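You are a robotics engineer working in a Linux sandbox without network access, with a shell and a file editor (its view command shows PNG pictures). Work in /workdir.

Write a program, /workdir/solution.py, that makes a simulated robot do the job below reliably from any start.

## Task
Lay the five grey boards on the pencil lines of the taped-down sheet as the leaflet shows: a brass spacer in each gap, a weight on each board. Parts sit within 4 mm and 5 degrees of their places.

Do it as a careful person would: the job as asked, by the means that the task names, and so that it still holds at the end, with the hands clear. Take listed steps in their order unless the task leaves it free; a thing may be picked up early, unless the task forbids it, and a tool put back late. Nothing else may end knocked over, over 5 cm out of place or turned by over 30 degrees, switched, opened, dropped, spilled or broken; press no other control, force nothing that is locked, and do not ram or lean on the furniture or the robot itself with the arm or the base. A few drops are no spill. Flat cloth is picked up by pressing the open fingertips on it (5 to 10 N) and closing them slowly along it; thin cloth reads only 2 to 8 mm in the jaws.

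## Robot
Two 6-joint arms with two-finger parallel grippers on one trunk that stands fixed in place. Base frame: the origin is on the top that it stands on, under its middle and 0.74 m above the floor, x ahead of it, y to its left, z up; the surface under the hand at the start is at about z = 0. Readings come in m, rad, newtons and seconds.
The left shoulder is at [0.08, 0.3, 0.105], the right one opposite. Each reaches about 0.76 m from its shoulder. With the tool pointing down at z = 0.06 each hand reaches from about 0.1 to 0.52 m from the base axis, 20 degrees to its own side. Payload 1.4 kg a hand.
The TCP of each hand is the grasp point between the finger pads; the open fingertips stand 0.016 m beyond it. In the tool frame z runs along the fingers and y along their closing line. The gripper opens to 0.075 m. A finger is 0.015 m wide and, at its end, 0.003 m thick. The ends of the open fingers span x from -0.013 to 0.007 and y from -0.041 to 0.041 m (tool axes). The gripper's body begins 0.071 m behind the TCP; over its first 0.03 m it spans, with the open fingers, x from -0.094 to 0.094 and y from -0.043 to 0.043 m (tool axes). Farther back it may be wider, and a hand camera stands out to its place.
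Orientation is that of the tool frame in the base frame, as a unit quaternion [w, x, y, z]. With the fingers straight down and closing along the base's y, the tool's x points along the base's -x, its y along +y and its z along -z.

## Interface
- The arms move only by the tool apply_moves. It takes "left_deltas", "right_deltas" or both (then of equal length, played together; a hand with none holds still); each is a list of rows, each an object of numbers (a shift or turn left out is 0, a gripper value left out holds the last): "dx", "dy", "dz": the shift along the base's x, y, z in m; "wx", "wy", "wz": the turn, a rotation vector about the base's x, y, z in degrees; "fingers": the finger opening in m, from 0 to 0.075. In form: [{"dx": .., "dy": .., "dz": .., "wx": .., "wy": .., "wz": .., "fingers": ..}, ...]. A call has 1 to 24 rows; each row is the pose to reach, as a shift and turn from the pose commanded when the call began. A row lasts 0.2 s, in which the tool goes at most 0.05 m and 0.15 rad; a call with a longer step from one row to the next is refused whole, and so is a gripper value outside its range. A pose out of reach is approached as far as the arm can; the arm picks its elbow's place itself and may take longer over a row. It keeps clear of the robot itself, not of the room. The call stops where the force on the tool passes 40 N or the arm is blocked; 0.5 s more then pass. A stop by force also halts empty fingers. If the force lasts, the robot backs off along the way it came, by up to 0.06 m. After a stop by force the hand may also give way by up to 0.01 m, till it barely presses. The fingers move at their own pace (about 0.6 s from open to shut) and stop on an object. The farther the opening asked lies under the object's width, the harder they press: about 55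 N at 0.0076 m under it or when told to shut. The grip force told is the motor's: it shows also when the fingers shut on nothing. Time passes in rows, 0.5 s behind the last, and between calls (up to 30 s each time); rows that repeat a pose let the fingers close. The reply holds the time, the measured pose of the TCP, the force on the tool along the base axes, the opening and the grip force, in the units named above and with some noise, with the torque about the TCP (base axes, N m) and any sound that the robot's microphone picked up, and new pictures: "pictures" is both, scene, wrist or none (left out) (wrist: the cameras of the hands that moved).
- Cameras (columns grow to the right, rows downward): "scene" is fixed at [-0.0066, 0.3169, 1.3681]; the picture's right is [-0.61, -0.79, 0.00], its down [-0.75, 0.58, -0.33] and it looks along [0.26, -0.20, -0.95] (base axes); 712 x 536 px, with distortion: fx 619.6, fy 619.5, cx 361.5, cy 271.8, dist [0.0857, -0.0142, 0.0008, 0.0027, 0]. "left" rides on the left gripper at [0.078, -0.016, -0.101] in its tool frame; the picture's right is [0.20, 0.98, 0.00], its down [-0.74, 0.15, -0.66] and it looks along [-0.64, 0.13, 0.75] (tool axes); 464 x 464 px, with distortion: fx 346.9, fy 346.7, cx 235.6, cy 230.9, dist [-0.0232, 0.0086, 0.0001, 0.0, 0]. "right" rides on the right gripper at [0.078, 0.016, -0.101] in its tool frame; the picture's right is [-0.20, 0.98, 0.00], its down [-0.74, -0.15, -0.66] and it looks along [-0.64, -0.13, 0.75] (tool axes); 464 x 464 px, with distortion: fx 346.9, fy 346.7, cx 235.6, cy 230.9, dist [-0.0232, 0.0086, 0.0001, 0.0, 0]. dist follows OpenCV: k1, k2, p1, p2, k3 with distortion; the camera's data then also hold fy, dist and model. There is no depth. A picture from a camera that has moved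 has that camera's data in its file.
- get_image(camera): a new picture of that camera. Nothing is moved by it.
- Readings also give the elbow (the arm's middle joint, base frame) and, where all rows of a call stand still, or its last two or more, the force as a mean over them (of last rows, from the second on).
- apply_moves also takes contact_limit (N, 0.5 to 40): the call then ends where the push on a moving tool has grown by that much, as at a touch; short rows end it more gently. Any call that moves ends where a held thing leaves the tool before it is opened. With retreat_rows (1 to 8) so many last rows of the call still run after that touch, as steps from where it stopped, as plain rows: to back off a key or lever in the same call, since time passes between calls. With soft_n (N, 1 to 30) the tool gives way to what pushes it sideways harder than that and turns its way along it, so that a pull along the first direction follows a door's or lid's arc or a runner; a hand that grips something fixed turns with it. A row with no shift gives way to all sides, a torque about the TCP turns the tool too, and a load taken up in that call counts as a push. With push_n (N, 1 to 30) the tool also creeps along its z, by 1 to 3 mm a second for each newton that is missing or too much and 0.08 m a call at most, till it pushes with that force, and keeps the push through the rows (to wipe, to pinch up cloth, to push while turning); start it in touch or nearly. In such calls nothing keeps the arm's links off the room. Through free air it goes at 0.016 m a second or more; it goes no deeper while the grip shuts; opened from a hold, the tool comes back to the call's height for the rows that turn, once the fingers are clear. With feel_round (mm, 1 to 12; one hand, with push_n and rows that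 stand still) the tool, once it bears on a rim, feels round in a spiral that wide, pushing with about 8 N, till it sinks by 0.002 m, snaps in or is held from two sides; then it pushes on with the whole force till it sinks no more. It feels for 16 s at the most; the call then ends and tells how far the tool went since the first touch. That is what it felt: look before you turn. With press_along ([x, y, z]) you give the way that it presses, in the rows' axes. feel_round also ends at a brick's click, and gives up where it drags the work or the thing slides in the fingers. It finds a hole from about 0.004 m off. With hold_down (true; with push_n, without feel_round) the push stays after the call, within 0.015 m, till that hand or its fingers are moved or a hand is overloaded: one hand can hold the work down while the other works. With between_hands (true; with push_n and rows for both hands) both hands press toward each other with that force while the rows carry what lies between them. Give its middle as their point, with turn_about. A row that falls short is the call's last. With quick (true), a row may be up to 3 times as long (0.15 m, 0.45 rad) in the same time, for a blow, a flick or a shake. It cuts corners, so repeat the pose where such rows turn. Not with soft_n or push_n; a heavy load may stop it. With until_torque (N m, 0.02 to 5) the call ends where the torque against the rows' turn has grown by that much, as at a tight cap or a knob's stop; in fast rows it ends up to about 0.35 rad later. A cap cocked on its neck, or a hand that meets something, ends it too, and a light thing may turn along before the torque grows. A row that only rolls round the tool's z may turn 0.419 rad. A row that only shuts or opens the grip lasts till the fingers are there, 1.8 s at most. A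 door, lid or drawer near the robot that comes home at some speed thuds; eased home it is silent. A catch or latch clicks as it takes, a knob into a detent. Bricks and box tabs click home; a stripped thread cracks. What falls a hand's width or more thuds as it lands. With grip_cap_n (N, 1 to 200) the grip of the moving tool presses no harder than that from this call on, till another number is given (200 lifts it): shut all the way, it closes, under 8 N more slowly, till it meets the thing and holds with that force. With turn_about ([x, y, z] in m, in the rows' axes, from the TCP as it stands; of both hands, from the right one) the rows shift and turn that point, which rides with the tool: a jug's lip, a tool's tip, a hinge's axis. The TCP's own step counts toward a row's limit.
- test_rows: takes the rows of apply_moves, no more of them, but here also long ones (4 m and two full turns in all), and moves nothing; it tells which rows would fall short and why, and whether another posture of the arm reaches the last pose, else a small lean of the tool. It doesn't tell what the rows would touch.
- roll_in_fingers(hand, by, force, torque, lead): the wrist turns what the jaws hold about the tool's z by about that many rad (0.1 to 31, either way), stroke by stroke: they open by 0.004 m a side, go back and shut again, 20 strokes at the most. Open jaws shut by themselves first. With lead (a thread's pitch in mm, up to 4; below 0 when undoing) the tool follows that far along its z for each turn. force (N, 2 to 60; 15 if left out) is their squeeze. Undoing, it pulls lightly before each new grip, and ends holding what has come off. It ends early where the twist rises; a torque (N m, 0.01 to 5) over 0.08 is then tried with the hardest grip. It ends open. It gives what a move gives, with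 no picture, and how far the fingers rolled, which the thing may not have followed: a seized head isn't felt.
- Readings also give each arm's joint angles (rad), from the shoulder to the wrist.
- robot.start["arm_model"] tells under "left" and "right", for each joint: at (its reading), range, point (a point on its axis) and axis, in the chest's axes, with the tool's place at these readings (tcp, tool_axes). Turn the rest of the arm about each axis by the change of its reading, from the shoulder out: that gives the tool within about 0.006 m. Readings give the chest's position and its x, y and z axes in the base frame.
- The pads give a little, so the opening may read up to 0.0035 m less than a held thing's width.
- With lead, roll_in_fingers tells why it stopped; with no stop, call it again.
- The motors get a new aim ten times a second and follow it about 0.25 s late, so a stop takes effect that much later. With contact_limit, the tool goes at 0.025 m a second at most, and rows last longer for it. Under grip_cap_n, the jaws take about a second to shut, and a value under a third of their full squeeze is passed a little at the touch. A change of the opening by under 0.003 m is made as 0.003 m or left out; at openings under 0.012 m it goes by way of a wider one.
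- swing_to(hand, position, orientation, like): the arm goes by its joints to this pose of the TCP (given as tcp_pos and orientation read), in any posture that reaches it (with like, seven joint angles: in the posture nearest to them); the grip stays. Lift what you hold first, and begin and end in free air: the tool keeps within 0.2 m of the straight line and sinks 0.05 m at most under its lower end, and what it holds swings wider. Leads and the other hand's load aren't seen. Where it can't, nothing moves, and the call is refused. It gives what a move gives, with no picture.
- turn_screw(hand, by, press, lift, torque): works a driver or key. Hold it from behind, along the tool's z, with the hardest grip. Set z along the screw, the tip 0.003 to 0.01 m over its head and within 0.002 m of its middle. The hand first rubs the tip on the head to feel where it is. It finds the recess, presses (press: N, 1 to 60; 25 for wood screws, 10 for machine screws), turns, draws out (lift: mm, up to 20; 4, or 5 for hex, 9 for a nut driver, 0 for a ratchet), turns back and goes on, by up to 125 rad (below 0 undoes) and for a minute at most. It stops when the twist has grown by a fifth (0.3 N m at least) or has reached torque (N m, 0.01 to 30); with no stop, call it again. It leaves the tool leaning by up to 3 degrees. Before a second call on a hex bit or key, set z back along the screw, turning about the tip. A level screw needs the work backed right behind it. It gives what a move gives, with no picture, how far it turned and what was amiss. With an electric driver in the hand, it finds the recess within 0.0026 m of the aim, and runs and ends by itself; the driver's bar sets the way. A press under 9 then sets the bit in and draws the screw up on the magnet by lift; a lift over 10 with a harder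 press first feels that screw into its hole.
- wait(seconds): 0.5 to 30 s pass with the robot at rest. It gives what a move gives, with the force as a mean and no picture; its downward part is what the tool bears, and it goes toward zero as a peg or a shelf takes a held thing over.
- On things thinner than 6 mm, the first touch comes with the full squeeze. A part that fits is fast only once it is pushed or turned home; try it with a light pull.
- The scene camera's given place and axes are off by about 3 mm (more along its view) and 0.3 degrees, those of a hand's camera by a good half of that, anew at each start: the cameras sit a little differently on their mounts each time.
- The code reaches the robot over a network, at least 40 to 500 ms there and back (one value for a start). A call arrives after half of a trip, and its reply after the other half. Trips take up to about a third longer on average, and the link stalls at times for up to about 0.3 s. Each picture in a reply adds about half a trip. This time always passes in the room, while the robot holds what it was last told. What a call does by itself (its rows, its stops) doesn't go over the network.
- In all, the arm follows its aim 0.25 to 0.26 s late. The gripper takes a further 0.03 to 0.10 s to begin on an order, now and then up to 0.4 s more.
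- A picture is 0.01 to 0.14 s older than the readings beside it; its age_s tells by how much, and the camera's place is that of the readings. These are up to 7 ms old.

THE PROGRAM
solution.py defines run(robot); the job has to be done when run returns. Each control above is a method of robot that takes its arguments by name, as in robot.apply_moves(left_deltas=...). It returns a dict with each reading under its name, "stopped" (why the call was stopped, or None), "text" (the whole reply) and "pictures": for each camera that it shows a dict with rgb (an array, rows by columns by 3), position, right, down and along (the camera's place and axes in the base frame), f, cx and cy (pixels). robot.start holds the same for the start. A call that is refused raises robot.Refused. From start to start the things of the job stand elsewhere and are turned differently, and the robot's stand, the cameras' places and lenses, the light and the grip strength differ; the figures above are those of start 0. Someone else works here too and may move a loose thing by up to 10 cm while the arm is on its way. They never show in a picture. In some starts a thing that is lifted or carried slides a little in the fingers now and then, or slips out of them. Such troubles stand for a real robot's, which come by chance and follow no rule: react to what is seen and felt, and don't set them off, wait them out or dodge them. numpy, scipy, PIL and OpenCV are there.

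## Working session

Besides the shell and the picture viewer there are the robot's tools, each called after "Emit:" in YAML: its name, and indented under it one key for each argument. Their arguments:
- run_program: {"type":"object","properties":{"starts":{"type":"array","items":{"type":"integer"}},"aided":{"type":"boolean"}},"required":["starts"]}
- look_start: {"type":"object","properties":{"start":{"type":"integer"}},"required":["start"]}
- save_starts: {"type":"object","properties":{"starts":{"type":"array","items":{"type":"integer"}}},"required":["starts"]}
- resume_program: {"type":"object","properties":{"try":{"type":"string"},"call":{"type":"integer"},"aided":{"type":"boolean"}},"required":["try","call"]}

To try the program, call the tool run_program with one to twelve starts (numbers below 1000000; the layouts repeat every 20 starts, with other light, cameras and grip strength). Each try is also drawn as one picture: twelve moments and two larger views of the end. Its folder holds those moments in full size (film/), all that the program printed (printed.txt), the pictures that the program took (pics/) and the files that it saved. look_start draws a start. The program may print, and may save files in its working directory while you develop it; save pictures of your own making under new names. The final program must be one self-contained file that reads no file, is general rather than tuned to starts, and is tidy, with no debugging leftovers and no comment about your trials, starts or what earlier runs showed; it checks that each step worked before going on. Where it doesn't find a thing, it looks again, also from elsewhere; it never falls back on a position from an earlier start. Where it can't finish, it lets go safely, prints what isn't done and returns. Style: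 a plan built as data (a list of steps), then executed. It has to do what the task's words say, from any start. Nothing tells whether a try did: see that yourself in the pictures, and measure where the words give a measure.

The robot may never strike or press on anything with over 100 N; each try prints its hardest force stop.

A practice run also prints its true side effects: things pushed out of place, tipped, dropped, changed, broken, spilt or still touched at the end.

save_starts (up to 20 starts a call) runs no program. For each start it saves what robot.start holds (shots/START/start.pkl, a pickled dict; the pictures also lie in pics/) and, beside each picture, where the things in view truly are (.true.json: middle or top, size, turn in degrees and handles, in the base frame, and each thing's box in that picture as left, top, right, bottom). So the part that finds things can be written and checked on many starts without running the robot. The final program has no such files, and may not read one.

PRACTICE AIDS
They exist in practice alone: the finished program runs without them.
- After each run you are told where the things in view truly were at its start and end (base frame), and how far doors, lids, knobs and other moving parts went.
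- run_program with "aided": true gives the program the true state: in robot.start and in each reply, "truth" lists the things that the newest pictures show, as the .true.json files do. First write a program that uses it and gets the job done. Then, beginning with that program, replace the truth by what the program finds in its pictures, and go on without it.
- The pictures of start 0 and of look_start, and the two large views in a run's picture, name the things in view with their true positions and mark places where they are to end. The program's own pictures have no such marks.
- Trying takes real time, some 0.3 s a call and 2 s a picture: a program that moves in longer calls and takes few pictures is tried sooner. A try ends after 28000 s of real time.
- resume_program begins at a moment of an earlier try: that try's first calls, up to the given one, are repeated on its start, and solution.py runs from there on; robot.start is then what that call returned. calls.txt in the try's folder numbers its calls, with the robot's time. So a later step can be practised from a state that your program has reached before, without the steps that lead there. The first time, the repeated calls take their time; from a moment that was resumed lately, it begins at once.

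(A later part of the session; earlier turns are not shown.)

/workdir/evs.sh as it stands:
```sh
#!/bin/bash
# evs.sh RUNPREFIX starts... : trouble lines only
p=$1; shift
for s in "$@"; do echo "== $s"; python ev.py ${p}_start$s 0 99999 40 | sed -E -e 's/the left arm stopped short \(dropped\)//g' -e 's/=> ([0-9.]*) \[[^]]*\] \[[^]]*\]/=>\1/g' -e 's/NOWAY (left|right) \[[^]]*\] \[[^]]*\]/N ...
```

Emit:
run_program:
  starts: [200,233,207,246,204,219,236,210]
  aided: true

```text
start 200: the program ran to its end; ended at 1533 s after 639 calls; force stops 0; side effects: none; picture: runs/036_start200/film.png
truly, at the start (base frame, m): grey floor board middle [0.515, -0.3, 0.061], turned 0.0 degrees; long wall board middle [0.47, 0.391, 0.021], turned -90.0 degrees; long wall board middle [0.472, 0.3, 0.021], turned -92.0 degrees; short wall board middle [0.316, 0.389, 0.021], turned -95.0 degrees; short wall board middle [0.315, 0.306, 0.021], turned -92.0 degrees; brass spacer middle [0.366, -0.197, 0.019], turned 102.0 degrees; brass spacer middle [0.35, -0.116, 0.012], turned -90.0 degrees; brass spacer middle [0.25, -0.217, 0.016], turned -139.0 degrees; brass spacer middle [0.158, -0.242, 0.012], turned 124.0 degrees; large iron weight middle [0.442, -0.179, 0.022], turned 1.0 degrees; small iron weight middle [0.383, -0.362, 0.022], turned 47.0 degrees; small iron weight middle [0.58, -0.19, 0.022], turned -31.0 degrees; small iron weight middle [0.441, -0.283, 0.022], turned -69.0 degrees; small iron weight middle [0.589, -0.29, 0.022], turned -124.0 degrees; six-sided bottom board middle [0.33, -0.475, 0.059], turned -180.0 degrees; pressing pad middle [0.465, -0.475, 0.015], turned -90.0 degrees
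truly, at the end (base frame, m): grey floor board middle [0.379, 0.065, 0.013], turned -95.0 degrees; long wall board middle [0.47, 0.391, 0.021], turned -90.0 degrees; long wall board middle [0.472, 0.3, 0.021], turned -92.0 degrees; short wall board middle [0.316, 0.389, 0.021], turned -95.0 degrees; short wall board middle [0.315, 0.306, 0.021], turned -92.0 degrees; brass spacer middle [0.366, -0.197, 0.019], turned 102.0 degrees; brass spacer middle [0.35, -0.116, 0.012], turned -90.0 degrees; brass spacer middle [0.25, -0.217, 0.016], turned -139.0 degrees; brass spacer middle [0.158, -0.242, 0.012], turned 124.0 degrees; large iron weight middle [0.442, -0.179, 0.022], turned 1.0 degrees; small iron weight middle [0.383, -0.362, 0.022], turned 47.0 degrees; small iron weight middle [0.58, -0.19, 0.022], turned -31.0 degrees; small iron weight middle [0.441, -0.283, 0.022], turned -69.0 degrees; small iron weight middle [0.589, -0.29, 0.022], turned -124.0 degrees; six-sided bottom board middle [0.33, -0.475, 0.059], turned -180.0 degrees; small wall board middle [0.31, -0.615, 0.029], turned -90.0 degrees

start 233: the program ran to its end; ended at 1236 s after 584 calls; force stops 0; side effects: none; picture: runs/036_start233/film.png
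truly, at the start (base frame, m): grey floor board middle [0.515, -0.1, 0.061], turned 0.0 degrees; long wall board middle [0.478, 0.583, 0.021], turned -93.0 degrees; long wall board middle [0.467, 0.503, 0.021], turned -88.0 degrees; short wall board middle [0.33, 0.584, 0.021], turned -94.0 degrees; short wall board middle [0.321, 0.499, 0.021], turned -87.0 degrees; brass spacer middle [0.693, -0.102, 0.012], turned -66.0 degrees; brass spacer middle [0.106, -0.099, 0.012], turned -34.0 degrees; brass spacer middle [0.422, -0.098, 0.012], turned -61.0 degrees; brass spacer middle [0.317, -0.127, 0.021], turned -26.0 degrees; large iron weight middle [0.492, 0.04, 0.022], turned 157.0 degrees; small iron weight middle [0.395, 0.056, 0.022], turned 139.0 degrees; small iron weight middle [0.16, 0.153, 0.022], turned -180.0 degrees; small iron weight middle [0.643, -0.027, 0.022], turned 41.0 degrees; small iron weight middle [0.388, -0.173, 0.022], turned -172.0 degrees; six-sided bottom board middle [0.33, -0.275, 0.059], turned -180.0 degrees; pressing pad middle [0.465, -0.275, 0.015], turned -90.0 degrees
truly, at the end (base frame, m): grey floor board middle [0.375, 0.259, 0.013], turned -90.0 degrees; long wall board middle [0.376, 0.171, 0.013], turned -90.0 degrees; long wall board middle [0.375, 0.347, 0.013], turned -90.0 degrees; short wall board middle [0.471, 0.261, 0.013], turned 0.0 degrees; short wall board middle [0.277, 0.259, 0.013], turned -180.0 degrees; brass spacer middle [0.308, 0.26, 0.024], turned 0.0 degrees; brass spacer middle [0.375, 0.319, 0.024], turned 90.0 degrees; brass spacer middle [0.374, 0.199, 0.024], turned -90.0 degrees; brass spacer middle [0.443, 0.26, 0.024], turned 0.0 degrees; large iron weight middle [0.375, 0.26,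 0.036], turned 157.0 degrees; small iron weight middle [0.474, 0.259, 0.036], turned 177.0 degrees; small iron weight middle [0.376, 0.349, 0.036], turned 179.0 degrees; small iron weight middle [0.274, 0.258, 0.036], turned 83.0 degrees; small iron weight middle [0.376, 0.173, 0.036], turned -90.0 degrees; small wall board middle [0.31, -0.415, 0.029], turned -90.0 degrees; small wall board middle [0.346, -0.415, 0.029], turned -90.0 degrees

start 207: the program ran to its end; ended at 1226 s after 540 calls; force stops 0; side effects: none; picture: runs/036_start207/film.png
truly, at the start (base frame, m): grey floor board middle [0.465, -0.15, 0.061], turned 0.0 degrees; long wall board middle [0.429, 0.533, 0.021], turned -86.0 degrees; long wall board middle [0.419, 0.451, 0.021], turned -96.0 degrees; short wall board middle [0.279, 0.535, 0.021], turned -84.0 degrees; short wall board middle [0.272, 0.45, 0.021], turned -87.0 degrees; brass spacer middle [0.171, 0.037, 0.012], turned -100.0 degrees; brass spacer middle [0.152, -0.081, 0.012], turned 55.0 degrees; brass spacer middle [0.317, -0.087, 0.012], turned -180.0 degrees; brass spacer middle [0.549, -0.101, 0.012], turned -123.0 degrees; large iron weight middle [0.438, -0.038, 0.022], turned -102.0 degrees; small iron weight middle [0.372, -0.147, 0.022], turned -1.0 degrees; small iron weight middle [0.357, -0.086, 0.022], turned -133.0 degrees; small iron weight middle [0.35, 0.018, 0.022], turned 8.0 degrees; small iron weight middle [0.29, -0.219, 0.022], turned 168.0 degrees; pressing pad middle [0.415, -0.325, 0.015], turned -90.0 degrees; six-sided bottom board middle [0.28, -0.325, 0.059], turned -180.0 degrees
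truly, at the end (base frame, m): grey floor board middle [0.325, 0.21, 0.013], turned -90.0 degrees; long wall board middle [0.326, 0.122, 0.013], turned -90.0 degrees; long wall board middle [0.326, 0.298, 0.013], turned -90.0 degrees; short wall board middle [0.228, 0.21, 0.013], turned 180.0 degrees; short wall board middle [0.423, 0.21, 0.013], turned -180.0 degrees; brass spacer middle [0.394, 0.211, 0.024], turned 0.0 degrees; brass spacer middle [0.325, 0.27, 0.024], turned 90.0 degrees; brass spacer middle [0.257, 0.21, 0.024], turned -180.0 degrees; brass spacer middle [0.326, 0.151, 0.024], turned -90.0 degrees; large iron weight middle [0.325, 0.211, 0.036], turned -97.0 degrees; small iron weight middle [0.325, 0.121, 0.036], turned 21.0 degrees; small iron weight middle [0.323, 0.298, 0.036], turned -125.0 degrees; small iron weight middle [0.425, 0.209, 0.036], turned 46.0 degrees; small iron weight middle [0.226, 0.212, 0.036], turned -85.0 degrees; small wall board middle [0.26, -0.465, 0.029], turned -90.0 degrees; small wall board middle [0.296, -0.465, 0.029], turned -90.0 degrees

start 246: the program ran to its end; ended at 1110 s after 512 calls; force stops 0; side effects: none; picture: runs/036_start246/film.png
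truly, at the start (base frame, m): grey floor board middle [0.365, -0.2, 0.061], turned 0.0 degrees; long wall board middle [0.322, 0.49, 0.021], turned -88.0 degrees; long wall board middle [0.322, 0.4, 0.021], turned -92.0 degrees; short wall board middle [0.172, 0.49, 0.021], turned -91.0 degrees; short wall board middle [0.167, 0.406, 0.021], turned -83.0 degrees; brass spacer middle [0.302, -0.195, 0.012], turned 178.0 degrees; brass spacer middle [-0.03, -0.193, 0.012], turned -155.0 degrees; brass spacer middle [0.417, -0.3, 0.012], turned 19.0 degrees; large iron weight middle [0.522, -0.161, 0.022], turned 145.0 degrees; small iron weight middle [0.485, -0.067, 0.022], turned -138.0 degrees; small iron weight middle [0.303, -0.271, 0.022], turned 32.0 degrees; small iron weight middle [0.276, -0.032, 0.022], turned 95.0 degrees; small iron weight middle [0.396, -0.101, 0.022], turned -77.0 degrees; leaflet middle [0.501, 0.193, 0.133], turned -90.0 degrees; pressing pad middle [0.315, -0.375, 0.015], turned -90.0 degrees; six-sided bottom board middle [0.18, -0.375, 0.059], turned -180.0 degrees
truly, at the end (base frame, m): grey floor board middle [0.224, 0.159, 0.013], turned -90.0 degrees; long wall board middle [0.224, 0.072, 0.013], turned -90.0 degrees; long wall board middle [0.225, 0.247, 0.013], turned -90.0 degrees; short wall board middle [0.322, 0.161, 0.013], turned -180.0 degrees; short wall board middle [0.127, 0.159, 0.013], turned -180.0 degrees; brass spacer middle [0.226, 0.219, 0.024], turned 90.0 degrees; brass spacer middle [0.293, 0.161, 0.024], turned -180.0 degrees; brass spacer middle [0.156, 0.161, 0.024], turned 0.0 degrees; brass spacer middle [0.225, 0.101, 0.024], turned -90.0 degrees; large iron weight middle [0.225, 0.159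, 0.036], turned -176.0 degrees; small iron weight middle [0.125, 0.161, 0.036], turned -75.0 degrees; small iron weight middle [0.224, 0.071, 0.036], turned 41.0 degrees; small iron weight middle [0.324, 0.159, 0.036], turned 116.0 degrees; small iron weight middle [0.226, 0.25, 0.036], turned -102.0 degrees; small wall board middle [0.16, -0.515, 0.029], turned -90.0 degrees; six-sided bottom board middle [0.18, -0.375, 0.059], turned -180.0 degrees

start 204: the program ran to its end; ended at 1272 s after 559 calls; force stops 0; side effects: none; picture: runs/036_start204/film.png
truly, at the start (base frame, m): grey floor board middle [0.465, -0.35, 0.061], turned 0.0 degrees; long wall board middle [0.419, 0.344, 0.021], turned -92.0 degrees; long wall board middle [0.422, 0.25, 0.021], turned -92.0 degrees; short wall board middle [0.279, 0.346, 0.021], turned -87.0 degrees; brass spacer middle [0.425, -0.226, 0.012], turned 3.0 degrees; brass spacer middle [0.522, -0.235, 0.012], turned 149.0 degrees; brass spacer middle [0.539, -0.342, 0.012], turned 83.0 degrees; brass spacer middle [0.399, -0.409, 0.012], turned -1.0 degrees; large iron weight middle [0.367, -0.282, 0.022], turned 84.0 degrees; small iron weight middle [0.154, -0.211, 0.022], turned 126.0 degrees; small iron weight middle [0.621, -0.322, 0.022], turned -77.0 degrees; small iron weight middle [0.623, -0.231, 0.022], turned 63.0 degrees; small iron weight middle [0.158, -0.375, 0.022], turned 100.0 degrees; pressing pad middle [0.415, -0.525, 0.015], turned -90.0 degrees; six-sided bottom board middle [0.28, -0.525, 0.059], turned -180.0 degrees; leaflet middle [0.594, 0.04, 0.133], turned -90.0 degrees
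truly, at the end (base frame, m): grey floor board middle [0.324, 0.01, 0.013], turned -90.0 degrees; long wall board middle [0.324, -0.078, 0.013], turned -90.0 degrees; long wall board middle [0.325, 0.097, 0.013], turned -90.0 degrees; short wall board middle [0.226, 0.01, 0.013], turned -179.0 degrees; short wall board middle [0.421, 0.011, 0.013], turned 180.0 degrees; brass spacer middle [0.326, -0.048, 0.024], turned -90.0 degrees; brass spacer middle [0.326, 0.068, 0.024], turned 90.0 degrees; brass spacer middle [0.255, 0.012, 0.024], turned -179.0 degrees; brass spacer middle [0.393, 0.011, 0.024], turned 0.0 degrees; large iron weight middle [0.325, 0.01, 0.036], turned 87.0 degrees; small iron weight middle [0.423, 0.011, 0.036], turned -83.0 degrees; small iron weight middle [0.325, -0.077, 0.036], turned -83.0 degrees; small iron weight middle [0.225, 0.01, 0.036], turned 47.0 degrees; small iron weight middle [0.324, 0.1, 0.036], turned -8.0 degrees; six-sided bottom board middle [0.28, -0.525, 0.059], turned -180.0 degrees; small wall board middle [0.26, -0.665, 0.029], turned -90.0 degrees

start 219: the program ran to its end; ended at 1803 s after 726 calls; force stops 0; side effects: none; picture: runs/036_start219/film.png
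truly, at the start (base frame, m): grey floor board middle [0.515, -0.1, 0.061], turned 0.0 degrees; long wall board middle [0.472, 0.59, 0.021], turned -88.0 degrees; long wall board middle [0.465, 0.505, 0.021], turned -96.0 degrees; short wall board middle [0.322, 0.59, 0.021], turned -92.0 degrees; short wall board middle [0.32, 0.497, 0.021], turned -84.0 degrees; brass spacer middle [0.507, 0.033, 0.012], turned 45.0 degrees; brass spacer middle [0.172, -0.074, 0.012], turned -13.0 degrees; brass spacer middle [0.315, -0.058, 0.019], turned -90.0 degrees; brass spacer middle [0.395, -0.142, 0.012], turned -1.0 degrees; large iron weight middle [0.415, 0.02, 0.022], turned -139.0 degrees; small iron weight middle [0.446, -0.062, 0.022], turned -137.0 degrees; small iron weight middle [0.552, -0.179, 0.022], turned -128.0 degrees; small iron weight middle [0.386, -0.062, 0.022], turned 152.0 degrees; small iron weight middle [0.457, -0.166, 0.022], turned -32.0 degrees; six-sided bottom board middle [0.33, -0.275, 0.059], turned -180.0 degrees; pressing pad middle [0.465, -0.275, 0.015], turned -90.0 degrees
truly, at the end (base frame, m): grey floor board middle [0.375, 0.259, 0.013], turned -90.0 degrees; long wall board middle [0.375, 0.346, 0.013], turned -90.0 degrees; long wall board middle [0.377, 0.173, 0.013], turned -90.0 degrees; short wall board middle [0.278, 0.26, 0.013], turned 0.0 degrees; short wall board middle [0.471, 0.261, 0.013], turned 0.0 degrees; brass spacer middle [0.376, 0.317, 0.024], turned 90.0 degrees; brass spacer middle [0.307, 0.26, 0.024], turned 1.0 degrees; brass spacer middle [0.442, 0.26, 0.024], turned 0.0 degrees; brass spacer middle [0.375, 0.201, 0.024], turned 90.0 degrees; large iron weight middle [0.375, 0.26, 0.036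], turned -137.0 degrees; small iron weight middle [0.376, 0.349, 0.036], turned -131.0 degrees; small iron weight middle [0.277, 0.262, 0.036], turned -77.0 degrees; small iron weight middle [0.476, 0.259, 0.036], turned -142.0 degrees; small iron weight middle [0.375, 0.171, 0.036], turned 15.0 degrees; small wall board middle [0.31, -0.415, 0.029], turned -90.0 degrees; small wall board middle [0.346, -0.415, 0.029], turned -90.0 degrees

start 236: the program ran to its end; ended at 1259 s after 546 calls; force stops 0; side effects: none; picture: runs/036_start236/film.png
truly, at the start (base frame, m): grey floor board middle [0.418, -0.25, 0.061], turned 0.0 degrees; long wall board middle [0.366, 0.438, 0.021], turned -86.0 degrees; long wall board middle [0.369, 0.352, 0.021], turned -87.0 degrees; short wall board middle [0.218, 0.448, 0.021], turned -93.0 degrees; short wall board middle [0.215, 0.353, 0.021], turned -85.0 degrees; brass spacer middle [0.183, -0.096, 0.021], turned 101.0 degrees; brass spacer middle [0.213, -0.219, 0.021], turned -173.0 degrees; brass spacer middle [0.238, -0.314, 0.012], turned 97.0 degrees; brass spacer middle [0.019, -0.148, 0.012], turned 149.0 degrees; large iron weight middle [0.302, -0.125, 0.022], turned 180.0 degrees; small iron weight middle [0.335, -0.195, 0.022], turned -92.0 degrees; small iron weight middle [0.538, -0.162, 0.022], turned -123.0 degrees; small iron weight middle [0.375, -0.133, 0.022], turned 14.0 degrees; small iron weight middle [0.333, -0.283, 0.022], turned -13.0 degrees; pressing pad middle [0.365, -0.425, 0.015], turned -90.0 degrees; six-sided bottom board middle [0.23, -0.425, 0.059], turned -180.0 degrees
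truly, at the end (base frame, m): grey floor board middle [0.274, 0.11, 0.013], turned -90.0 degrees; long wall board middle [0.275, 0.021, 0.013], turned -90.0 degrees; long wall board middle [0.274, 0.198, 0.013], turned -90.0 degrees; short wall board middle [0.371, 0.11, 0.013], turned 180.0 degrees; short wall board middle [0.177, 0.11, 0.013], turned -180.0 degrees; brass spacer middle [0.342, 0.11, 0.024], turned 0.0 degrees; brass spacer middle [0.276, 0.168, 0.024], turned -90.0 degrees; brass spacer middle [0.206, 0.11, 0.024], turned -180.0 degrees; brass spacer middle [0.277, 0.051, 0.024], turned 90.0 degrees; large iron weight middle [0.275, 0.11, 0.036], turned -178.0 degrees; small iron weight middle [0.275, 0.201, 0.036], turned -88.0 degrees; small iron weight middle [0.176, 0.11, 0.036], turned -61.0 degrees; small iron weight middle [0.374, 0.112, 0.036], turned 32.0 degrees; small iron weight middle [0.275, 0.02, 0.036], turned -9.0 degrees; six-sided bottom board middle [0.23, -0.425, 0.059], turned -180.0 degrees; small wall board middle [0.21, -0.565, 0.029], turned -90.0 degrees

start 210: the program ran to its end; ended at 1121 s after 466 calls; force stops 0; side effects: none; picture: runs/036_start210/film.png
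truly, at the start (base frame, m): grey floor board middle [0.515, -0.35, 0.061], turned 0.0 degrees; long wall board middle [0.472, 0.34, 0.021], turned -88.0 degrees; long wall board middle [0.47, 0.248, 0.021], turned -96.0 degrees; short wall board middle [0.326, 0.336, 0.021], turned -85.0 degrees; short wall board middle [0.322, 0.248, 0.021], turned -80.0 degrees; brass spacer middle [0.336, -0.166, 0.009], turned 104.0 degrees; brass spacer middle [0.169, -0.114, 0.012], turned 42.0 degrees; brass spacer middle [0.391, -0.428, 0.012], turned -71.0 degrees; brass spacer middle [0.189, -0.375, 0.012], turned -126.0 degrees; large iron weight middle [0.586, -0.241, 0.022], turned 57.0 degrees; small iron weight middle [0.683, -0.296, 0.022], turned -47.0 degrees; small iron weight middle [0.555, -0.43, 0.022], turned 170.0 degrees; small iron weight middle [0.463, -0.172, 0.022], turned -140.0 degrees; small iron weight middle [0.442, -0.23, 0.022], turned -124.0 degrees; six-sided bottom board middle [0.33, -0.525, 0.059], turned -180.0 degrees; pressing pad middle [0.465, -0.525, 0.015], turned -90.0 degrees
truly, at the end (base frame, m): grey floor board middle [0.373, 0.009, 0.013], turned -90.0 degrees; long wall board middle [0.472, 0.34, 0.021], turned -88.0 degrees; long wall board middle [0.47, 0.248, 0.021], turned -96.0 degrees; short wall board middle [0.326, 0.336, 0.021], turned -85.0 degrees; short wall board middle [0.322, 0.248, 0.021], turned -80.0 degrees; brass spacer middle [0.336, -0.166, 0.009], turned 104.0 degrees; brass spacer middle [0.169, -0.114, 0.012], turned 42.0 degrees; brass spacer middle [0.391, -0.428, 0.012], turned -71.0 degrees; brass spacer middle [0.189, -0.375, 0.012], turned -126.0 degrees; large iron weight middle [0.586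, -0.241, 0.022], turned 57.0 degrees; small iron weight middle [0.683, -0.296, 0.022], turned -47.0 degrees; small iron weight middle [0.555, -0.43, 0.022], turned 170.0 degrees; small iron weight middle [0.463, -0.172, 0.022], turned -140.0 degrees; small iron weight middle [0.442, -0.23, 0.022], turned -124.0 degrees; six-sided bottom board middle [0.33, -0.525, 0.059], turned -180.0 degrees; small wall board middle [0.31, -0.665, 0.029], turned -90.0 degrees
```

```bash
cd /workdir && ls && ./evs.sh 036 200 210 219 | cut -c1-220 | head -120
```

```text
base.py
cal0.py
dev_d.py
dev_e10.py
dev_e5.py
dev_e6.py
dev_e7.py
dev_e8.py
dev_e9.py
dev_log.py
dev_r.py
dev_x.py
dl.py
e1.py
e2.py
e3.py
e4.py
e5.py
e6.py
e7.py
e8.py
e9.py
ed.py
ev.py
evs.sh
lib0.py
mk.sh
o1.txt
o2.txt
old
p.out
pics
plot.py
res.py
runs
self.pkl
sh.py
shots
solution.py
src
start0
sweep.pkl
t1.py
t10.py
t100.py
t101.py
t102.py
t103.py
t104.py
t105.py
t106.py
t107.py
t108.py
t109.py
t11.py
t110.py
t111.py
t112.py
t113.py
t114.py
t115.py
t116.py
t117.py
t118.py
t119.py
t12.py
t120.py
t121.py
t122.py
t123.py
t124.py
t125.py
t126.py
t127.py
t128.py
t129.py
t13.py
t130.py
t14.py
t15.py
t16.py
t17.py
t18.py
t19.py
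t2.py
t20.py
t21.py
t22.py
t23.py
t24.py
t25.py
t26.py
t27.py
t28.py
t29.py
t3.py
t30.py
t31.py
t32.py
t33.py
t34.py
t35.py
t36.py
t37.py
t4.py
t40.py
t41.py
t42.py
t43.py
t44.py
t45.py
t46.py
t47.py
t48.py
t49.py
t5.py
t50.py
t51.py
t52.py
t53.py
t54.py
t55.py
t56.py
t57.py
t58.py
t59.py
t6.py
t60.py
t61.py
t62.py
t63.py
t64.py
t65.py
t66.py
t67.py
t68.py
t69.py
t7.py
t70.py
t71.py
t72.py
t73.py
t74.py
t75.py
t76.py
t77.py
t78.py
t79.py
t8.py
t80.py
t81.py
t82.py
t83.py
t84.py
t85.py
t86.py
t87.py
t88.py
t89.py
t9.py
t90.py
t91.py
t92.py
t93.py
t94.py
t95.py
t96.py
t97.py
v
vf.py
vis0.py
== 200
102 flboM: Rc21t20w2 l46(.70,2mm,1°) !arm cannot reach there put stock14 stock14 stock14 stock15
297 flboM: !no way was found to move a floor board stock14 stock14 stock14 stock14 !no floor board was found stock14 stock14 stock14 stock14 !no floor board was found !too many tries to lay floor board (middle). !lay flo
== 210
128 flboM: l50(.46,1mm,1°) !the floor board gone stock14 stock14 stock14 stock13 !no floor board was found stock14 stock14 stock14 stock13 !no floor board was found !too many tries to lay floor board (middle). !lay floor
== 219
705 REVIEW stock14 flagged 10 11 12 l213(.88,0mm,1°) =>0.19 l215(.89,0mm,2°) =>0.53 l217(.91,0mm,0°) =>0.18 !All steps are done. END 219 views
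```

```bash
cd /workdir && python ev.py 036_start200 0 130 200 | head -150; ls runs | tail -12
```

```text
 stock14
102 flboM: Rc21t20w2 l46(.70,2mm,1°) !the right arm cannot reach there put
035_start231
035_start243
035_start253
035_start262
036_start200
036_start204
036_start207
036_start210
036_start219
036_start233
036_start236
036_start246
```

```bash
cd /workdir && python ev.py 036_start210 0 150 200 | head -150; cat ev.py
```

```text
 stock14
105 flboM: Rc14t4w2 l46(.82,1mm,0°) w1.8 put l48(.88,2mm,0°) => 0.50 [-1.9 -0.6 0.2] [-0.3 -0.2 -0.2]
128 flboM: l50(.46,1mm,1°) !the floor board is not where it was thought to be stock14
# compact events: ev.py run [from] [to]
import sys,re
run=sys.argv[1]; a=int(sys.argv[2]) if len(sys.argv)>2 else 0; b=int(sys.argv[3]) if len(sys.argv)>3 else 10**9
out=''
for l in open(f'runs/{run}/events.txt'):
    m=re.match(r'\s*(\d+)\s+(\d+) (.*)',l)
    if not m:
        if 'Error' in l or 'Trouble' in l: out+=' !!'+l.strip()[:150]
        continue
    n,t,x=int(m[1]),m[2],m[3].strip()
    if not a<=n<=b or x.startswith(('calibrated','TEXT None stops so far')): continue
    if x.startswith('ADVANCE'): w=x.split(); out+=f'\n{n} {w[1][:2]}{w[2][:2] if w[2][0]!="(" else ""}{x.split("(")[1][:1].upper()}:'
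    elif x.startswith('MOVE'): m=re.match(r'.*\[(.*)\] (\w)\w+ cost (\d+) tilt (\d+) w (\S+) (\w)',x); out+=f' {m[2].upper()}c{m[3]}t{m[4]}w{float(m[5])*1e3:.0f}{"" if m[6]=="f" else ">"}'
    elif x.startswith('fit'):
        m=re.match(r'fit (\w)\w+ .*? \[(\d+).*?\] (\S+) \[(.*)\] \[(.*)\]',x); d=[float(v) for v in m[4].split()]; r=[float(v) for v in m[5].split()]
        out+=f' {m[1]}{m[2]}({m[3][1:]},{sum(v*v for v in d)**.5:.0f}mm,{sum(v*v for v in r)**.5:.0f}°)'
    elif x.startswith('picked'): out+=f' w{float(x.split()[-1])*1e3:.1f}'
    elif x.startswith('pushed'): out+=' push'+x.split()[1][0].upper()+re.sub(r'[ .]','',x[x.index('['):x.index(']')+1]).replace('-0','0')+'t'+x.split('tilt ')[1].split()[0]
    elif x=='put': out+=' put'
    elif x.startswith('=>'): out+=' =>'+x[8:]
    elif x.startswith('PRINT'): out+=' !'+x.split(': ',1)[-1][:70]
    elif x.startswith('stock'): out+=' stock%d'%(len(x.split())-2)
    elif x.startswith('REVIEW'): out+=f'\n{n} REVIEW'
    elif x.startswith(('STOP','TEXT')): out+=f' <{n} '+x[:int(sys.argv[4]) if len(sys.argv)>4 else 110]+'>'
    else: out+=' '+x[:100]
print(out[:int(__import__("os").environ.get("N",30000))])
```

```bash
cd /workdir && cut -c1-260 runs/036_start210/events.txt | head -40; echo; cut -c1-260 runs/036_start200/events.txt | head -40; cat t86.py t124.py
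```

```text
   25     55 calibrated left 11
   49    114 calibrated right 21
  105    245 stock 46 fbo lwa lwa lwe ssp ssp ssp ssp swa swa swe swe swe swe
  105    245 ADVANCE floor board (middle)
  105    245 MOVE floor board [517.2 -348.3 60.8] right cost 14 tilt 4 w 0.0023 final
  109    267   fit locate floor board [46, 47] 0.82 [-0.4 -1.3 -0.2] [-0.1 -0.0 0.4]
  114    279   picked, width 0.0018
  124    301   put
  128    309   fit locate floor board [48, 49] 0.88 [-1.9 -0.6 0.2] [-0.3 -0.2 -0.2]
  128    309   => fault 0.50 [-1.9 -0.6 0.2] [-0.3 -0.2 -0.2]
  128    309 ADVANCE floor board (middle)
  134    324   fit locate floor board [50, 51] 0.46 [0.1 0.5 -0.6] [-0.5 0.4 -0.4]
  134    324 PRINT lay floor board (middle): the floor board is not where it was thought to be
  147    348 stock 55 lwa lwa lwe ssp ssp ssp ssp swa swa swa swe swe swe swe
  158    373 stock 60 lwa lwa lwe ssp ssp ssp ssp swa swa swa swe swe swe swe
  204    477 stock 81 lwa lwa lwe ssp ssp ssp ssp swa swa swa swe swe swe swe
  300    707 stock 120 lwa lwa lwe ssp ssp ssp swa swa swa swe swe swe swe
  300    707 PRINT lay floor board (middle): no floor board was found
  308    734 stock 123 lwa lwa lwe ssp ssp ssp swa swa swa swa swe swe swe swe
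  318    756 stock 128 lwa lwa lwe ssp ssp ssp swa swa swa swa swe swe swe swe
  369    878 stock 150 lwa lwa lwe ssp ssp ssp ssp swa swa swa swe swe swe swe
  465   1105 stock 192 lwa lwa lwe ssp ssp ssp ssp swa swa swe swe swe swe
  465   1105 PRINT lay floor board (middle): no floor board was found
  465   1105 PRINT Giving up: too many tries to lay floor board (middle).
  466   1121 PRINT Not done: lay floor board (middle), lay large weight (middle), lay long wall (right), lay long wall (left), lay short wall (far), lay short wall (near), review the boards, lay spacer (far), lay spacer (left), lay spacer (right), lay spacer (
  466   1121 END 192 views

   24     55 calibrated left 11
   47    112 calibrated right 21
  102    221 stock 46 fbo lwa lwa lwe ssp ssp ssp ssp swa swa swe swe swe swe
  102    221 ADVANCE floor board (middle)
  102    221 MOVE floor board [514.0 -296.3 61.1] right cost 21 tilt 20 w 0.0023 final
  106    242   fit locate floor board [46, 47] 0.70 [0.5 -0.9 -1.2] [0.6 0.4 0.5]
  110    252 PRINT lay floor board (middle): the right arm cannot reach there
  121    278   put
  139    315 stock 53 lwa lwa lwe ssp ssp ssp ssp swa swa swa swe swe swe swe
  149    340 stock 58 lwa lwa lwe ssp ssp ssp ssp swa swa swa swe swe swe swe
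  199    455 stock 80 lwa lwa lwe ssp ssp ssp ssp swa swa swa swe swe swe swe
  297    691 stock 122 fbo lwa lwa lwe ssp ssp ssp ssp swa swa swa swe swe swe swe
  297    691 ADVANCE floor board (middle)
  297    691 PRINT lay floor board (middle): no way was found to move a floor board
  306    725 stock 125 lwa lwa lwe ssp ssp ssp ssp swa swa swa swe swe swe swe
  317    752 stock 130 lwa lwa lwe ssp ssp ssp ssp swa swa swa swe swe swe swe
  370    874 stock 153 lwa lwa lwe ssp ssp ssp ssp swa swa swa swe swe swe swe
  471   1114 stock 195 lwa lwa lwe ssp ssp ssp ssp swa swa swa swe swe swe swe
  471   1114 PRINT lay floor board (middle): no floor board was found
  482   1146 stock 199 lwa lwa lwe ssp ssp ssp ssp swa swa swa swe swe swe swe
  492   1175 stock 204 lwa lwa lwe ssp ssp ssp ssp swa swa swa swe swe swe swe
  541   1292 stock 226 lwa lwa lwe ssp ssp ssp ssp swa swa swa swe swe swe swe
  638   1516 stock 268 lwa lwa lwe ssp ssp ssp ssp swa swa swa swe swe swe swe
  638   1516 PRINT lay floor board (middle): no floor board was found
  638   1516 PRINT Giving up: too many tries to lay floor board (middle).
  639   1533 PRINT Not done: lay floor board (middle), lay large weight (middle), lay long wall (right), lay long wall (left), lay short wall (far), lay short wall (near), review the boards, lay spacer (far), lay spacer (left), lay spacer (right), lay spacer (
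  639   1533 END 268 views
from dl import *
run=sys.argv[1]; d=data(run); ims=[]
for i in map(int,sys.argv[2:]):
    f=next(f for f in d['fits'] if i in f[2]); th=Thing(KK[f[1]],f[4]); row=[]
    for k in f[2]:
        v=rview(run,k); row.append(overlay(v,[th],th.middle,90,2)); t=truething(v,th.kind,th.middle)
    if t: print(i,'fit',(bbmid(th)*1e3).round(1),'yaw %.0f'%(np.arctan2(th.pose[1,0],th.pose[0,0])/DEG),'tilt %.0f'%(np.arccos(th.pose[2,2])/DEG),'true',(bbmid(t)*1e3).round(1),t.t['yaw'],t.t['tilt'])
    ims.append(np.vstack(row))
cv2.imwrite('v/a.png',np.hstack(ims)[...,::-1])
# t124.py run:view ... : whole views with the things known at the time (or after the fit)
from dl import *
import dl
ims=[]
for a in sys.argv[1:]:
    run,i=a.split(':'); run=run if 'start' in run else sorted(glob.glob(f'runs/*_start{run}'))[-1][5:]; i=int(i)
    if run not in dl._D: dl._D.clear()
    v=rview(run,i); E=data(run)['views']; j=i
    while j+1<len(E) and E[j]['tag']==E[i]['tag'] and all(np.allclose(a[1],b[1]) for a,b in zip(E[j]['things'],E[i]['things'])) and len(E[j]['things'])==len(E[i]['things']): j+=1
    th=[Thing(KK[n],p) for n,p,l,h in E[j]['things']]; th=[t for t in th if v.local(t.middle)[2]>.05]
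    im=overlay(v,th,None,232,1); cv2.putText(im,a,(5,18),0,.6,(0,0,255),2); ims.append(im[:380])
ims+=[0*ims[0]]*(-len(ims)%4*(len(ims)>4))
cv2.imwrite('v/a.png',np.vstack([np.hstack(ims[k:k+4]) for k in range(0,len(ims),4)])[...,::-1])
```

```bash
cd /workdir && ls -la runs/036_start210 runs/036_start200 | head -30; OMP_NUM_THREADS=1 python t124.py 036_start210:48 036_start210:49 036_start210:50 036_start210:51 036_start210:52 036_start210:53 036_start210:54 036_start210:56
```

```text
runs/036_start200:
total 82556
drwxr-xr-x   4 agent agent     4096 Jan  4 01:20 .
drwxr-xr-x 138 agent agent     4096 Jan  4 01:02 ..
-rw-r--r--   1 agent agent    14863 Jan  1  1970 calls.txt
-rw-r--r--   1 agent agent 82327959 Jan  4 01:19 data.pkl
-rw-r--r--   1 agent agent     2179 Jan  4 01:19 events.txt
drwxr-xr-x   2 agent agent     4096 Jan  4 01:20 film
-rw-r--r--   1 agent agent  1316735 Jan  1  1970 film.png
drwxr-xr-x   2 agent agent    20480 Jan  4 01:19 pics
-rw-r--r--   1 agent agent        0 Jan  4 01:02 printed.txt
-rw-r--r--   1 agent agent   712719 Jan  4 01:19 small.gz
-rw-r--r--   1 agent agent   116803 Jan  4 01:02 solution.py

runs/036_start210:
total 64652
drwxr-xr-x   4 agent agent     4096 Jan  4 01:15 .
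drwxr-xr-x 138 agent agent     4096 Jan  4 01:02 ..
-rw-r--r--   1 agent agent    10694 Jan  1  1970 calls.txt
-rw-r--r--   1 agent agent 64090906 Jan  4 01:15 data.pkl
-rw-r--r--   1 agent agent     2052 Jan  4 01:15 events.txt
drwxr-xr-x   2 agent agent     4096 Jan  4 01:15 film
-rw-r--r--   1 agent agent  1411222 Jan  1  1970 film.png
drwxr-xr-x   2 agent agent    20480 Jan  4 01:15 pics
-rw-r--r--   1 agent agent        0 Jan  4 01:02 printed.txt
-rw-r--r--   1 agent agent   525292 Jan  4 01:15 small.gz
-rw-r--r--   1 agent agent   116803 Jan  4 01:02 solution.py
```

```bash
cd /workdir && wc src/*.py && cat src/p9_job.py
```

```text
   117    477   3666 src/p1_geometry.py
   280   1736  13864 src/p2_arm.py
   243   1559  12116 src/p3_room.py
   306   1913  14717 src/p4_view.py
   392   2433  19276 src/p5_things.py
   212   1259  10152 src/p6_look.py
   230   1515  10942 src/p7_plan.py
   225   1390  10687 src/p8_handle.py
   321   1550  13529 src/p9_job.py
  2326  13832 108949 total
# ---------------------------------------------------------------- the job

FAR, NEAR, LEFT, RIGHT = (1, 0), (-1, 0), (0, 1), (0, -1)
SIDES = {(0, 0): "middle", FAR: "far", NEAR: "near", LEFT: "left", RIGHT: "right"}


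@dataclass(frozen=True)
class Lay:
    """Lay a part in the middle of the sheet, or on the side that `side` points to."""
    kind: Kind
    side: tuple = (0, 0)

    def __str__(self):
        return f"lay {self.kind.name} ({SIDES[self.side]})"


@dataclass(frozen=True)
class Look:
    """A step that moves no part; `way` names the method of Job that does it."""
    way: str
    what: str

    def __str__(self):
        return f"{self.way} {self.what}"


PLAN = [
    Look("find", "the sheet"),
    Look("calibrate", "the arms"),
    Look("survey", "the table"),
    Lay(FLOOR),
    Lay(LARGE_WEIGHT),
    Lay(LONG_WALL, RIGHT), Lay(LONG_WALL, LEFT),
    Lay(SHORT_WALL, FAR), Lay(SHORT_WALL, NEAR),
    Look("review", "the boards"),
    Lay(SPACER, FAR), Lay(SPACER, LEFT), Lay(SPACER, RIGHT), Lay(SPACER, NEAR),
    Look("review", "the spacers"),
    Lay(SMALL_WEIGHT, FAR), Lay(SMALL_WEIGHT, LEFT),
    Lay(SMALL_WEIGHT, RIGHT), Lay(SMALL_WEIGHT, NEAR),
    Look("review", "the whole layout"),
]

TRIES = 14
EASE = 1.5 * MM  # the gaps are left this much wider than drawn, so that the spacers drop in


class Layout:
    """Where the parts belong on the sheet, and how well those that are there lie."""

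    def __init__(self, sheet):
        self.sheet, self.parts = sheet, {}

    def keep_only(self, things):
        self.parts = {step: thing for step, thing in self.parts.items() if thing in things}

    def place(self, step):
        """A step's place as drawn; its y axis points away from the middle."""
        edge = np.abs(step.side) @ FLOOR_SIZE / 2
        wall = (edge + GAP + WALL_HEIGHT / 2, BOARD / 2)
        out, height = {FLOOR: (0, BOARD / 2), LARGE_WEIGHT: (0, BOARD), LONG_WALL: wall,
                       SHORT_WALL: wall, SPACER: (edge + GAP / 2, BOARD - 0.002),
                       SMALL_WEIGHT: (edge + GAP + 0.028, BOARD)}[step.kind]
        facing = about(Z, np.arctan2(-step.side[0], step.side[1]))
        return self.sheet @ pose(facing) @ shift(0, out, height)

    def gap(self, side):
        """Where the floor's edge and the wall's edge pass the two ends of a spacer's place."""
        place, edges = self.place(Lay(SPACER, side)), []
        for step, sign in ((Lay(FLOOR), -1), (Lay(LONG_WALL if side[1] else SHORT_WALL, side), 1)):
            drawn = self.place(step)
            lies = nearest_like(self.parts[step], drawn) if step in self.parts else drawn
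            ends = grid([-0.035, 0.035], [sign * GAP / 2], [0])
            edges.append(carried(inverse(place) @ lies @ inverse(drawn) @ place, ends)[:, 1])
        return np.array(edges)

    def goal(self, step):
        """A step's place, suited to where the boards before it have come to lie."""
        place = self.place(step)
        if step.kind in WALLS:
            ease = 0 if Lay(SPACER, step.side) in self.parts else EASE
            out = self.gap(step.side)[0].mean() + GAP / 2 + ease
            return place @ shift(0, np.clip(out, 0, 2 * MM), 0)
        if step.kind is SPACER:
            left, right = self.gap(step.side).mean(0)
            return place @ pose(about(Z, (right - left) / 0.07), [0, (left + right) / 2, 0])
        return place

    def offsets(self, step, frame):
        """How far a part is tilted, turned (degrees) and shifted along and out (mm) from a pose."""
        off = difference(inverse(frame) @ nearest_like(self.parts[step], frame), np.eye(4))
        yaw = 0 if step.kind.stuff == "iron" else abs(off[2])
        return length(off[:2]) / DEG, yaw / DEG, abs(off[3]) / MM, abs(off[4]) / MM

    def miss(self, step):
        """The share of the allowed 4 mm and 5 degrees that a part uses up."""
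        tilt, yaw, along, out = self.offsets(step, self.place(step))
        return max(np.hypot(along, out) / 4, yaw / 5, tilt / 8)

    def lies_well(self, step, leniency):
        """Whether a part lies well within its tolerance and leaves the next ones their room."""
        tilt, yaw, along, out = self.offsets(step, self.goal(step))
        if step.kind is FLOOR:
            fault = max(np.hypot(along, out) / 1.3, yaw / 0.9)
        elif step.kind.stuff == "card" and Lay(SPACER, step.side) not in self.parts:
            fault = max(along / 2, (out + 0.6 * yaw) / 1.3, tilt / 2)
        else:
            fault = 0
        return fault < 1 + leniency and self.miss(step) < 0.7 + 0.28 * leniency


class Job:
    def __init__(self, robot):
        self.robot, self.chance = robot, np.random.default_rng(0)
        self.arms = [Arm(robot, name) for name in ("left", "right")]
        self.room = self.layout = None
        self.arm = self.move = self.focus = None  # the arm, move and thing last worked with
        self.looks, self.passed = set(), set()
        self.tries, self.failures = Counter(), Counter()

    def done(self, step):
        if isinstance(step, Look):
            return step in self.looks
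        return self.layout and step in self.layout.parts and self.layout.parts[step].laid

    def next_step(self, plan):
        """The first step that is not done; but a wall lost on its way may cover laid boards."""
        left = [step for step in plan if not self.done(step)]
        urgent = [step for step in left if isinstance(step, Lay) and step.kind in WALLS
                  and self.tries[step] and step not in self.layout.parts]
        return next(iter(urgent[::-1] + left), None)

    def execute(self, plan):
        """Work at the next step, again and again, until none is left."""
        upset = False
        while step := self.next_step(plan):
            if self.tries[step] > TRIES:
                raise Trouble(f"too many tries to {step}")
            try:
                if upset:
                    self.recover()
                    upset = False
                elif isinstance(step, Look):
                    getattr(self, step.way)()
                    self.looks.add(step)
                elif self.lay(step):
                    self.looks -= set(plan[plan.index(step):])
                    self.tries[step] += 1
            except MISHAPS as trouble:
                print(f"{step}: {trouble}")
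                upset = True
                self.tries[step] += 5 if isinstance(trouble, Missing) else 1
            if self.layout:
                self.layout.keep_only(self.room.things)

    # Getting ready.

    def find(self):
        """Draw both arms in, and find the sheet."""
        for arm in self.arms:
            rises = [raised(arm, arm.joints, rise) for rise in (0.03, 0.11) if arm.tool[2, 3] < 0.2]
            arm.follow([*rises, rest_posture(arm)])
        for scene, view in self.overviews():
            if (sheet := find_sheet(view)) is not None:
                self.room = Room(sheet, self.arms, paper_white([scene], sheet))
                self.layout = Layout(sheet)
                return
        raise Trouble("the sheet was not found")

    def calibrate(self):
        for arm in self.arms:
            if not arm.sight:
                calibrate(self.room, self.take(arm))

    def survey(self):
        search(self.room, self.arms, GRIPS, 1, self.chance)

    def overviews(self):
        """Scene views with the arms here and there, each with a view to seek the sheet in."""
        yield (scene_view(self.arms),) * 2
        for by_hand, arm, bearing in itertools.product((False, True), self.arms, (-40, -65)):
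            arm.follow([rest_posture(arm, bearing * DEG)])
            scene = scene_view(self.arms)
            view = hand_view(arm) if by_hand else scene
            arm.follow([rest_posture(arm)])
            yield scene, view

    def take(self, arm):
        """Make this the working arm; the other one gets out of its way."""
        for other in self.arms:
            if other is not arm:
                park(self.room, other)
        self.arm = arm
        return arm

    # Doing a step.

    def lay(self, step):
        """Do the next thing that a step needs; tells whether that was to move its part."""
        thing = self.layout.parts.get(step) or self.adopt(step)
        if thing and not thing.measured:
            self.measure(thing)
        elif thing and self.layout.lies_well(step, self.leniency(step)):
            thing.laid = True
            self.passed.add(step)
        else:
            self.advance(step)
            return True
        return False

    def leniency(self, step):
        """From 0 to 1: it grows with the tries, and once a part has been found to lie well."""
        return min(self.tries[step] / (TRIES - 2) + 0.3 * (step in self.passed), 1)

    def adopt(self, step):
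        """Take a loose thing for a step's part if it lies near enough to be pushed or left."""
        place = self.layout.place(step)
        for thing in self.loose(step.kind):
            off = difference(nearest_like(thing, place), place)
            near = length(off[3:]) < 0.012 and length(off[:3]) < 12 * DEG
            if near or thing.kind is FLOOR and thing.flat and self.room.ground(thing.middle):
                self.layout.parts[step] = thing
                return thing
        return None

    def advance(self, step):
        """Bring a part to its place or nearer to it."""
        def whim(arm, grips):
            return (self.chance.uniform(0, 3 * self.tries[step], len(grips))
                    + [10 * self.failures[step, arm, grip] for grip in grips])

        room, goal, parts = self.room, self.layout.goal(step), self.layout.parts
        self.focus = thing = parts.get(step)
        if thing and thing.flat and (how := best_push(room, self.arms, thing, goal, whim)):
            push(room, self.take(how[0]), thing, *how[1:])
            return
        things = [thing] if thing else self.loose(step.kind)
        self.focus = self.chance.choice(things)
        self.move = move = best_move(room, self.arms, things, goal, whim)
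        self.focus = move.thing
        self.take(move.arm)
        parts.pop(step, None)
        try:
            if pick(room, move):
                put(room, move.arm, move.goal, move.final, self.chance)
                if move.final:
                    parts[step] = move.thing
        except Trouble:
            self.failures[step, move.arm, move.grip] += 1
            raise

    def measure(self, thing):
        """Measure a part on the sheet closely, with the arm that has the better view."""
        self.focus = thing
        options = {arm: overlooks(self.room, arm, thing) for arm in self.arms}
        arm = min(self.arms, key=lambda arm: options[arm][0] + 3 * (arm is not self.arm))
        reach = 0.008 if len(self.layout.parts) > 1 else 0.03
        locate(self.room, self.take(arm), thing, options[arm][1], reach,
               0.002 if thing.kind is SPACER else 0.3 * MM)

    def loose(self, kind):
        """The unused things of a kind, those on the sheet first; if none is known it is sought."""
        for thoroughness in range(4):
            things = [thing for thing in self.room.things
                      if thing.kind is kind and thing not in self.layout.parts.values()]
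            if things:
                return [thing for thing in things if self.room.ground(thing.middle)] or things
            if thoroughness < 3:
                search(self.room, self.arms, [kind], thoroughness, self.chance)
        raise Missing(f"no {kind.name} was found")

    def look_about(self, middle, radius):
        spots = grid(*[np.arange(-4, 5) * radius / 4] * 2, [0])
        spots = middle * [1, 1, 0] + spots[length(spots) < 1.05 * radius]
        look_round(self.room, self.arms, spots, np.full(len(spots), 1.8), (0.22, 0.28), self.chance)

    def review(self):
        """Look over all that is laid; what seems to have moved is no longer done."""
        self.look_about(self.room.sheet[:3, 3], 0.11)

    # When something goes wrong.

    def empty_hands(self):
        """Set down what a hand still holds, open the fingers and get them clear."""
        for arm in self.arms:
            if arm.holding and not still_held(arm):
                self.room.things.remove(arm.holding)
                arm.holding = None
            if arm.holding:
                with suppress(*MISHAPS):
                    put(self.room, arm, self.move.goal, False, self.chance)
            if arm.holding:
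                put_down_anywhere(self.room, arm)
            if arm.tool[2, 3] < 0.1:
                arm.relax()
                arm.grip(min(arm.width + 0.008, WIDEST))
                with suppress(Trouble):
                    arm.follow([raised(arm, arm.joints, 0.04)])

    def recover(self):
        """Empty the hands, and look what has become of the thing last worked with."""
        self.empty_hands()
        for arm in self.arms:
            with suppress(Trouble):
                arm.find_aim()
        if self.focus:
            self.look_about(self.focus.middle, 0.12)


def run(robot):
    job = Job(robot)
    try:
        job.execute(PLAN)
    except Trouble as trouble:
        print(f"Giving up: {trouble}.")
    with suppress(*MISHAPS):
        job.empty_hands()
    for arm in job.arms if job.room else ():
        with suppress(*MISHAPS):
            park(job.room, arm)
    left = [str(step) for step in PLAN if not job.done(step)]
    print("Not done: " + ", ".join(left) + "." if left else "All steps are done.")
```

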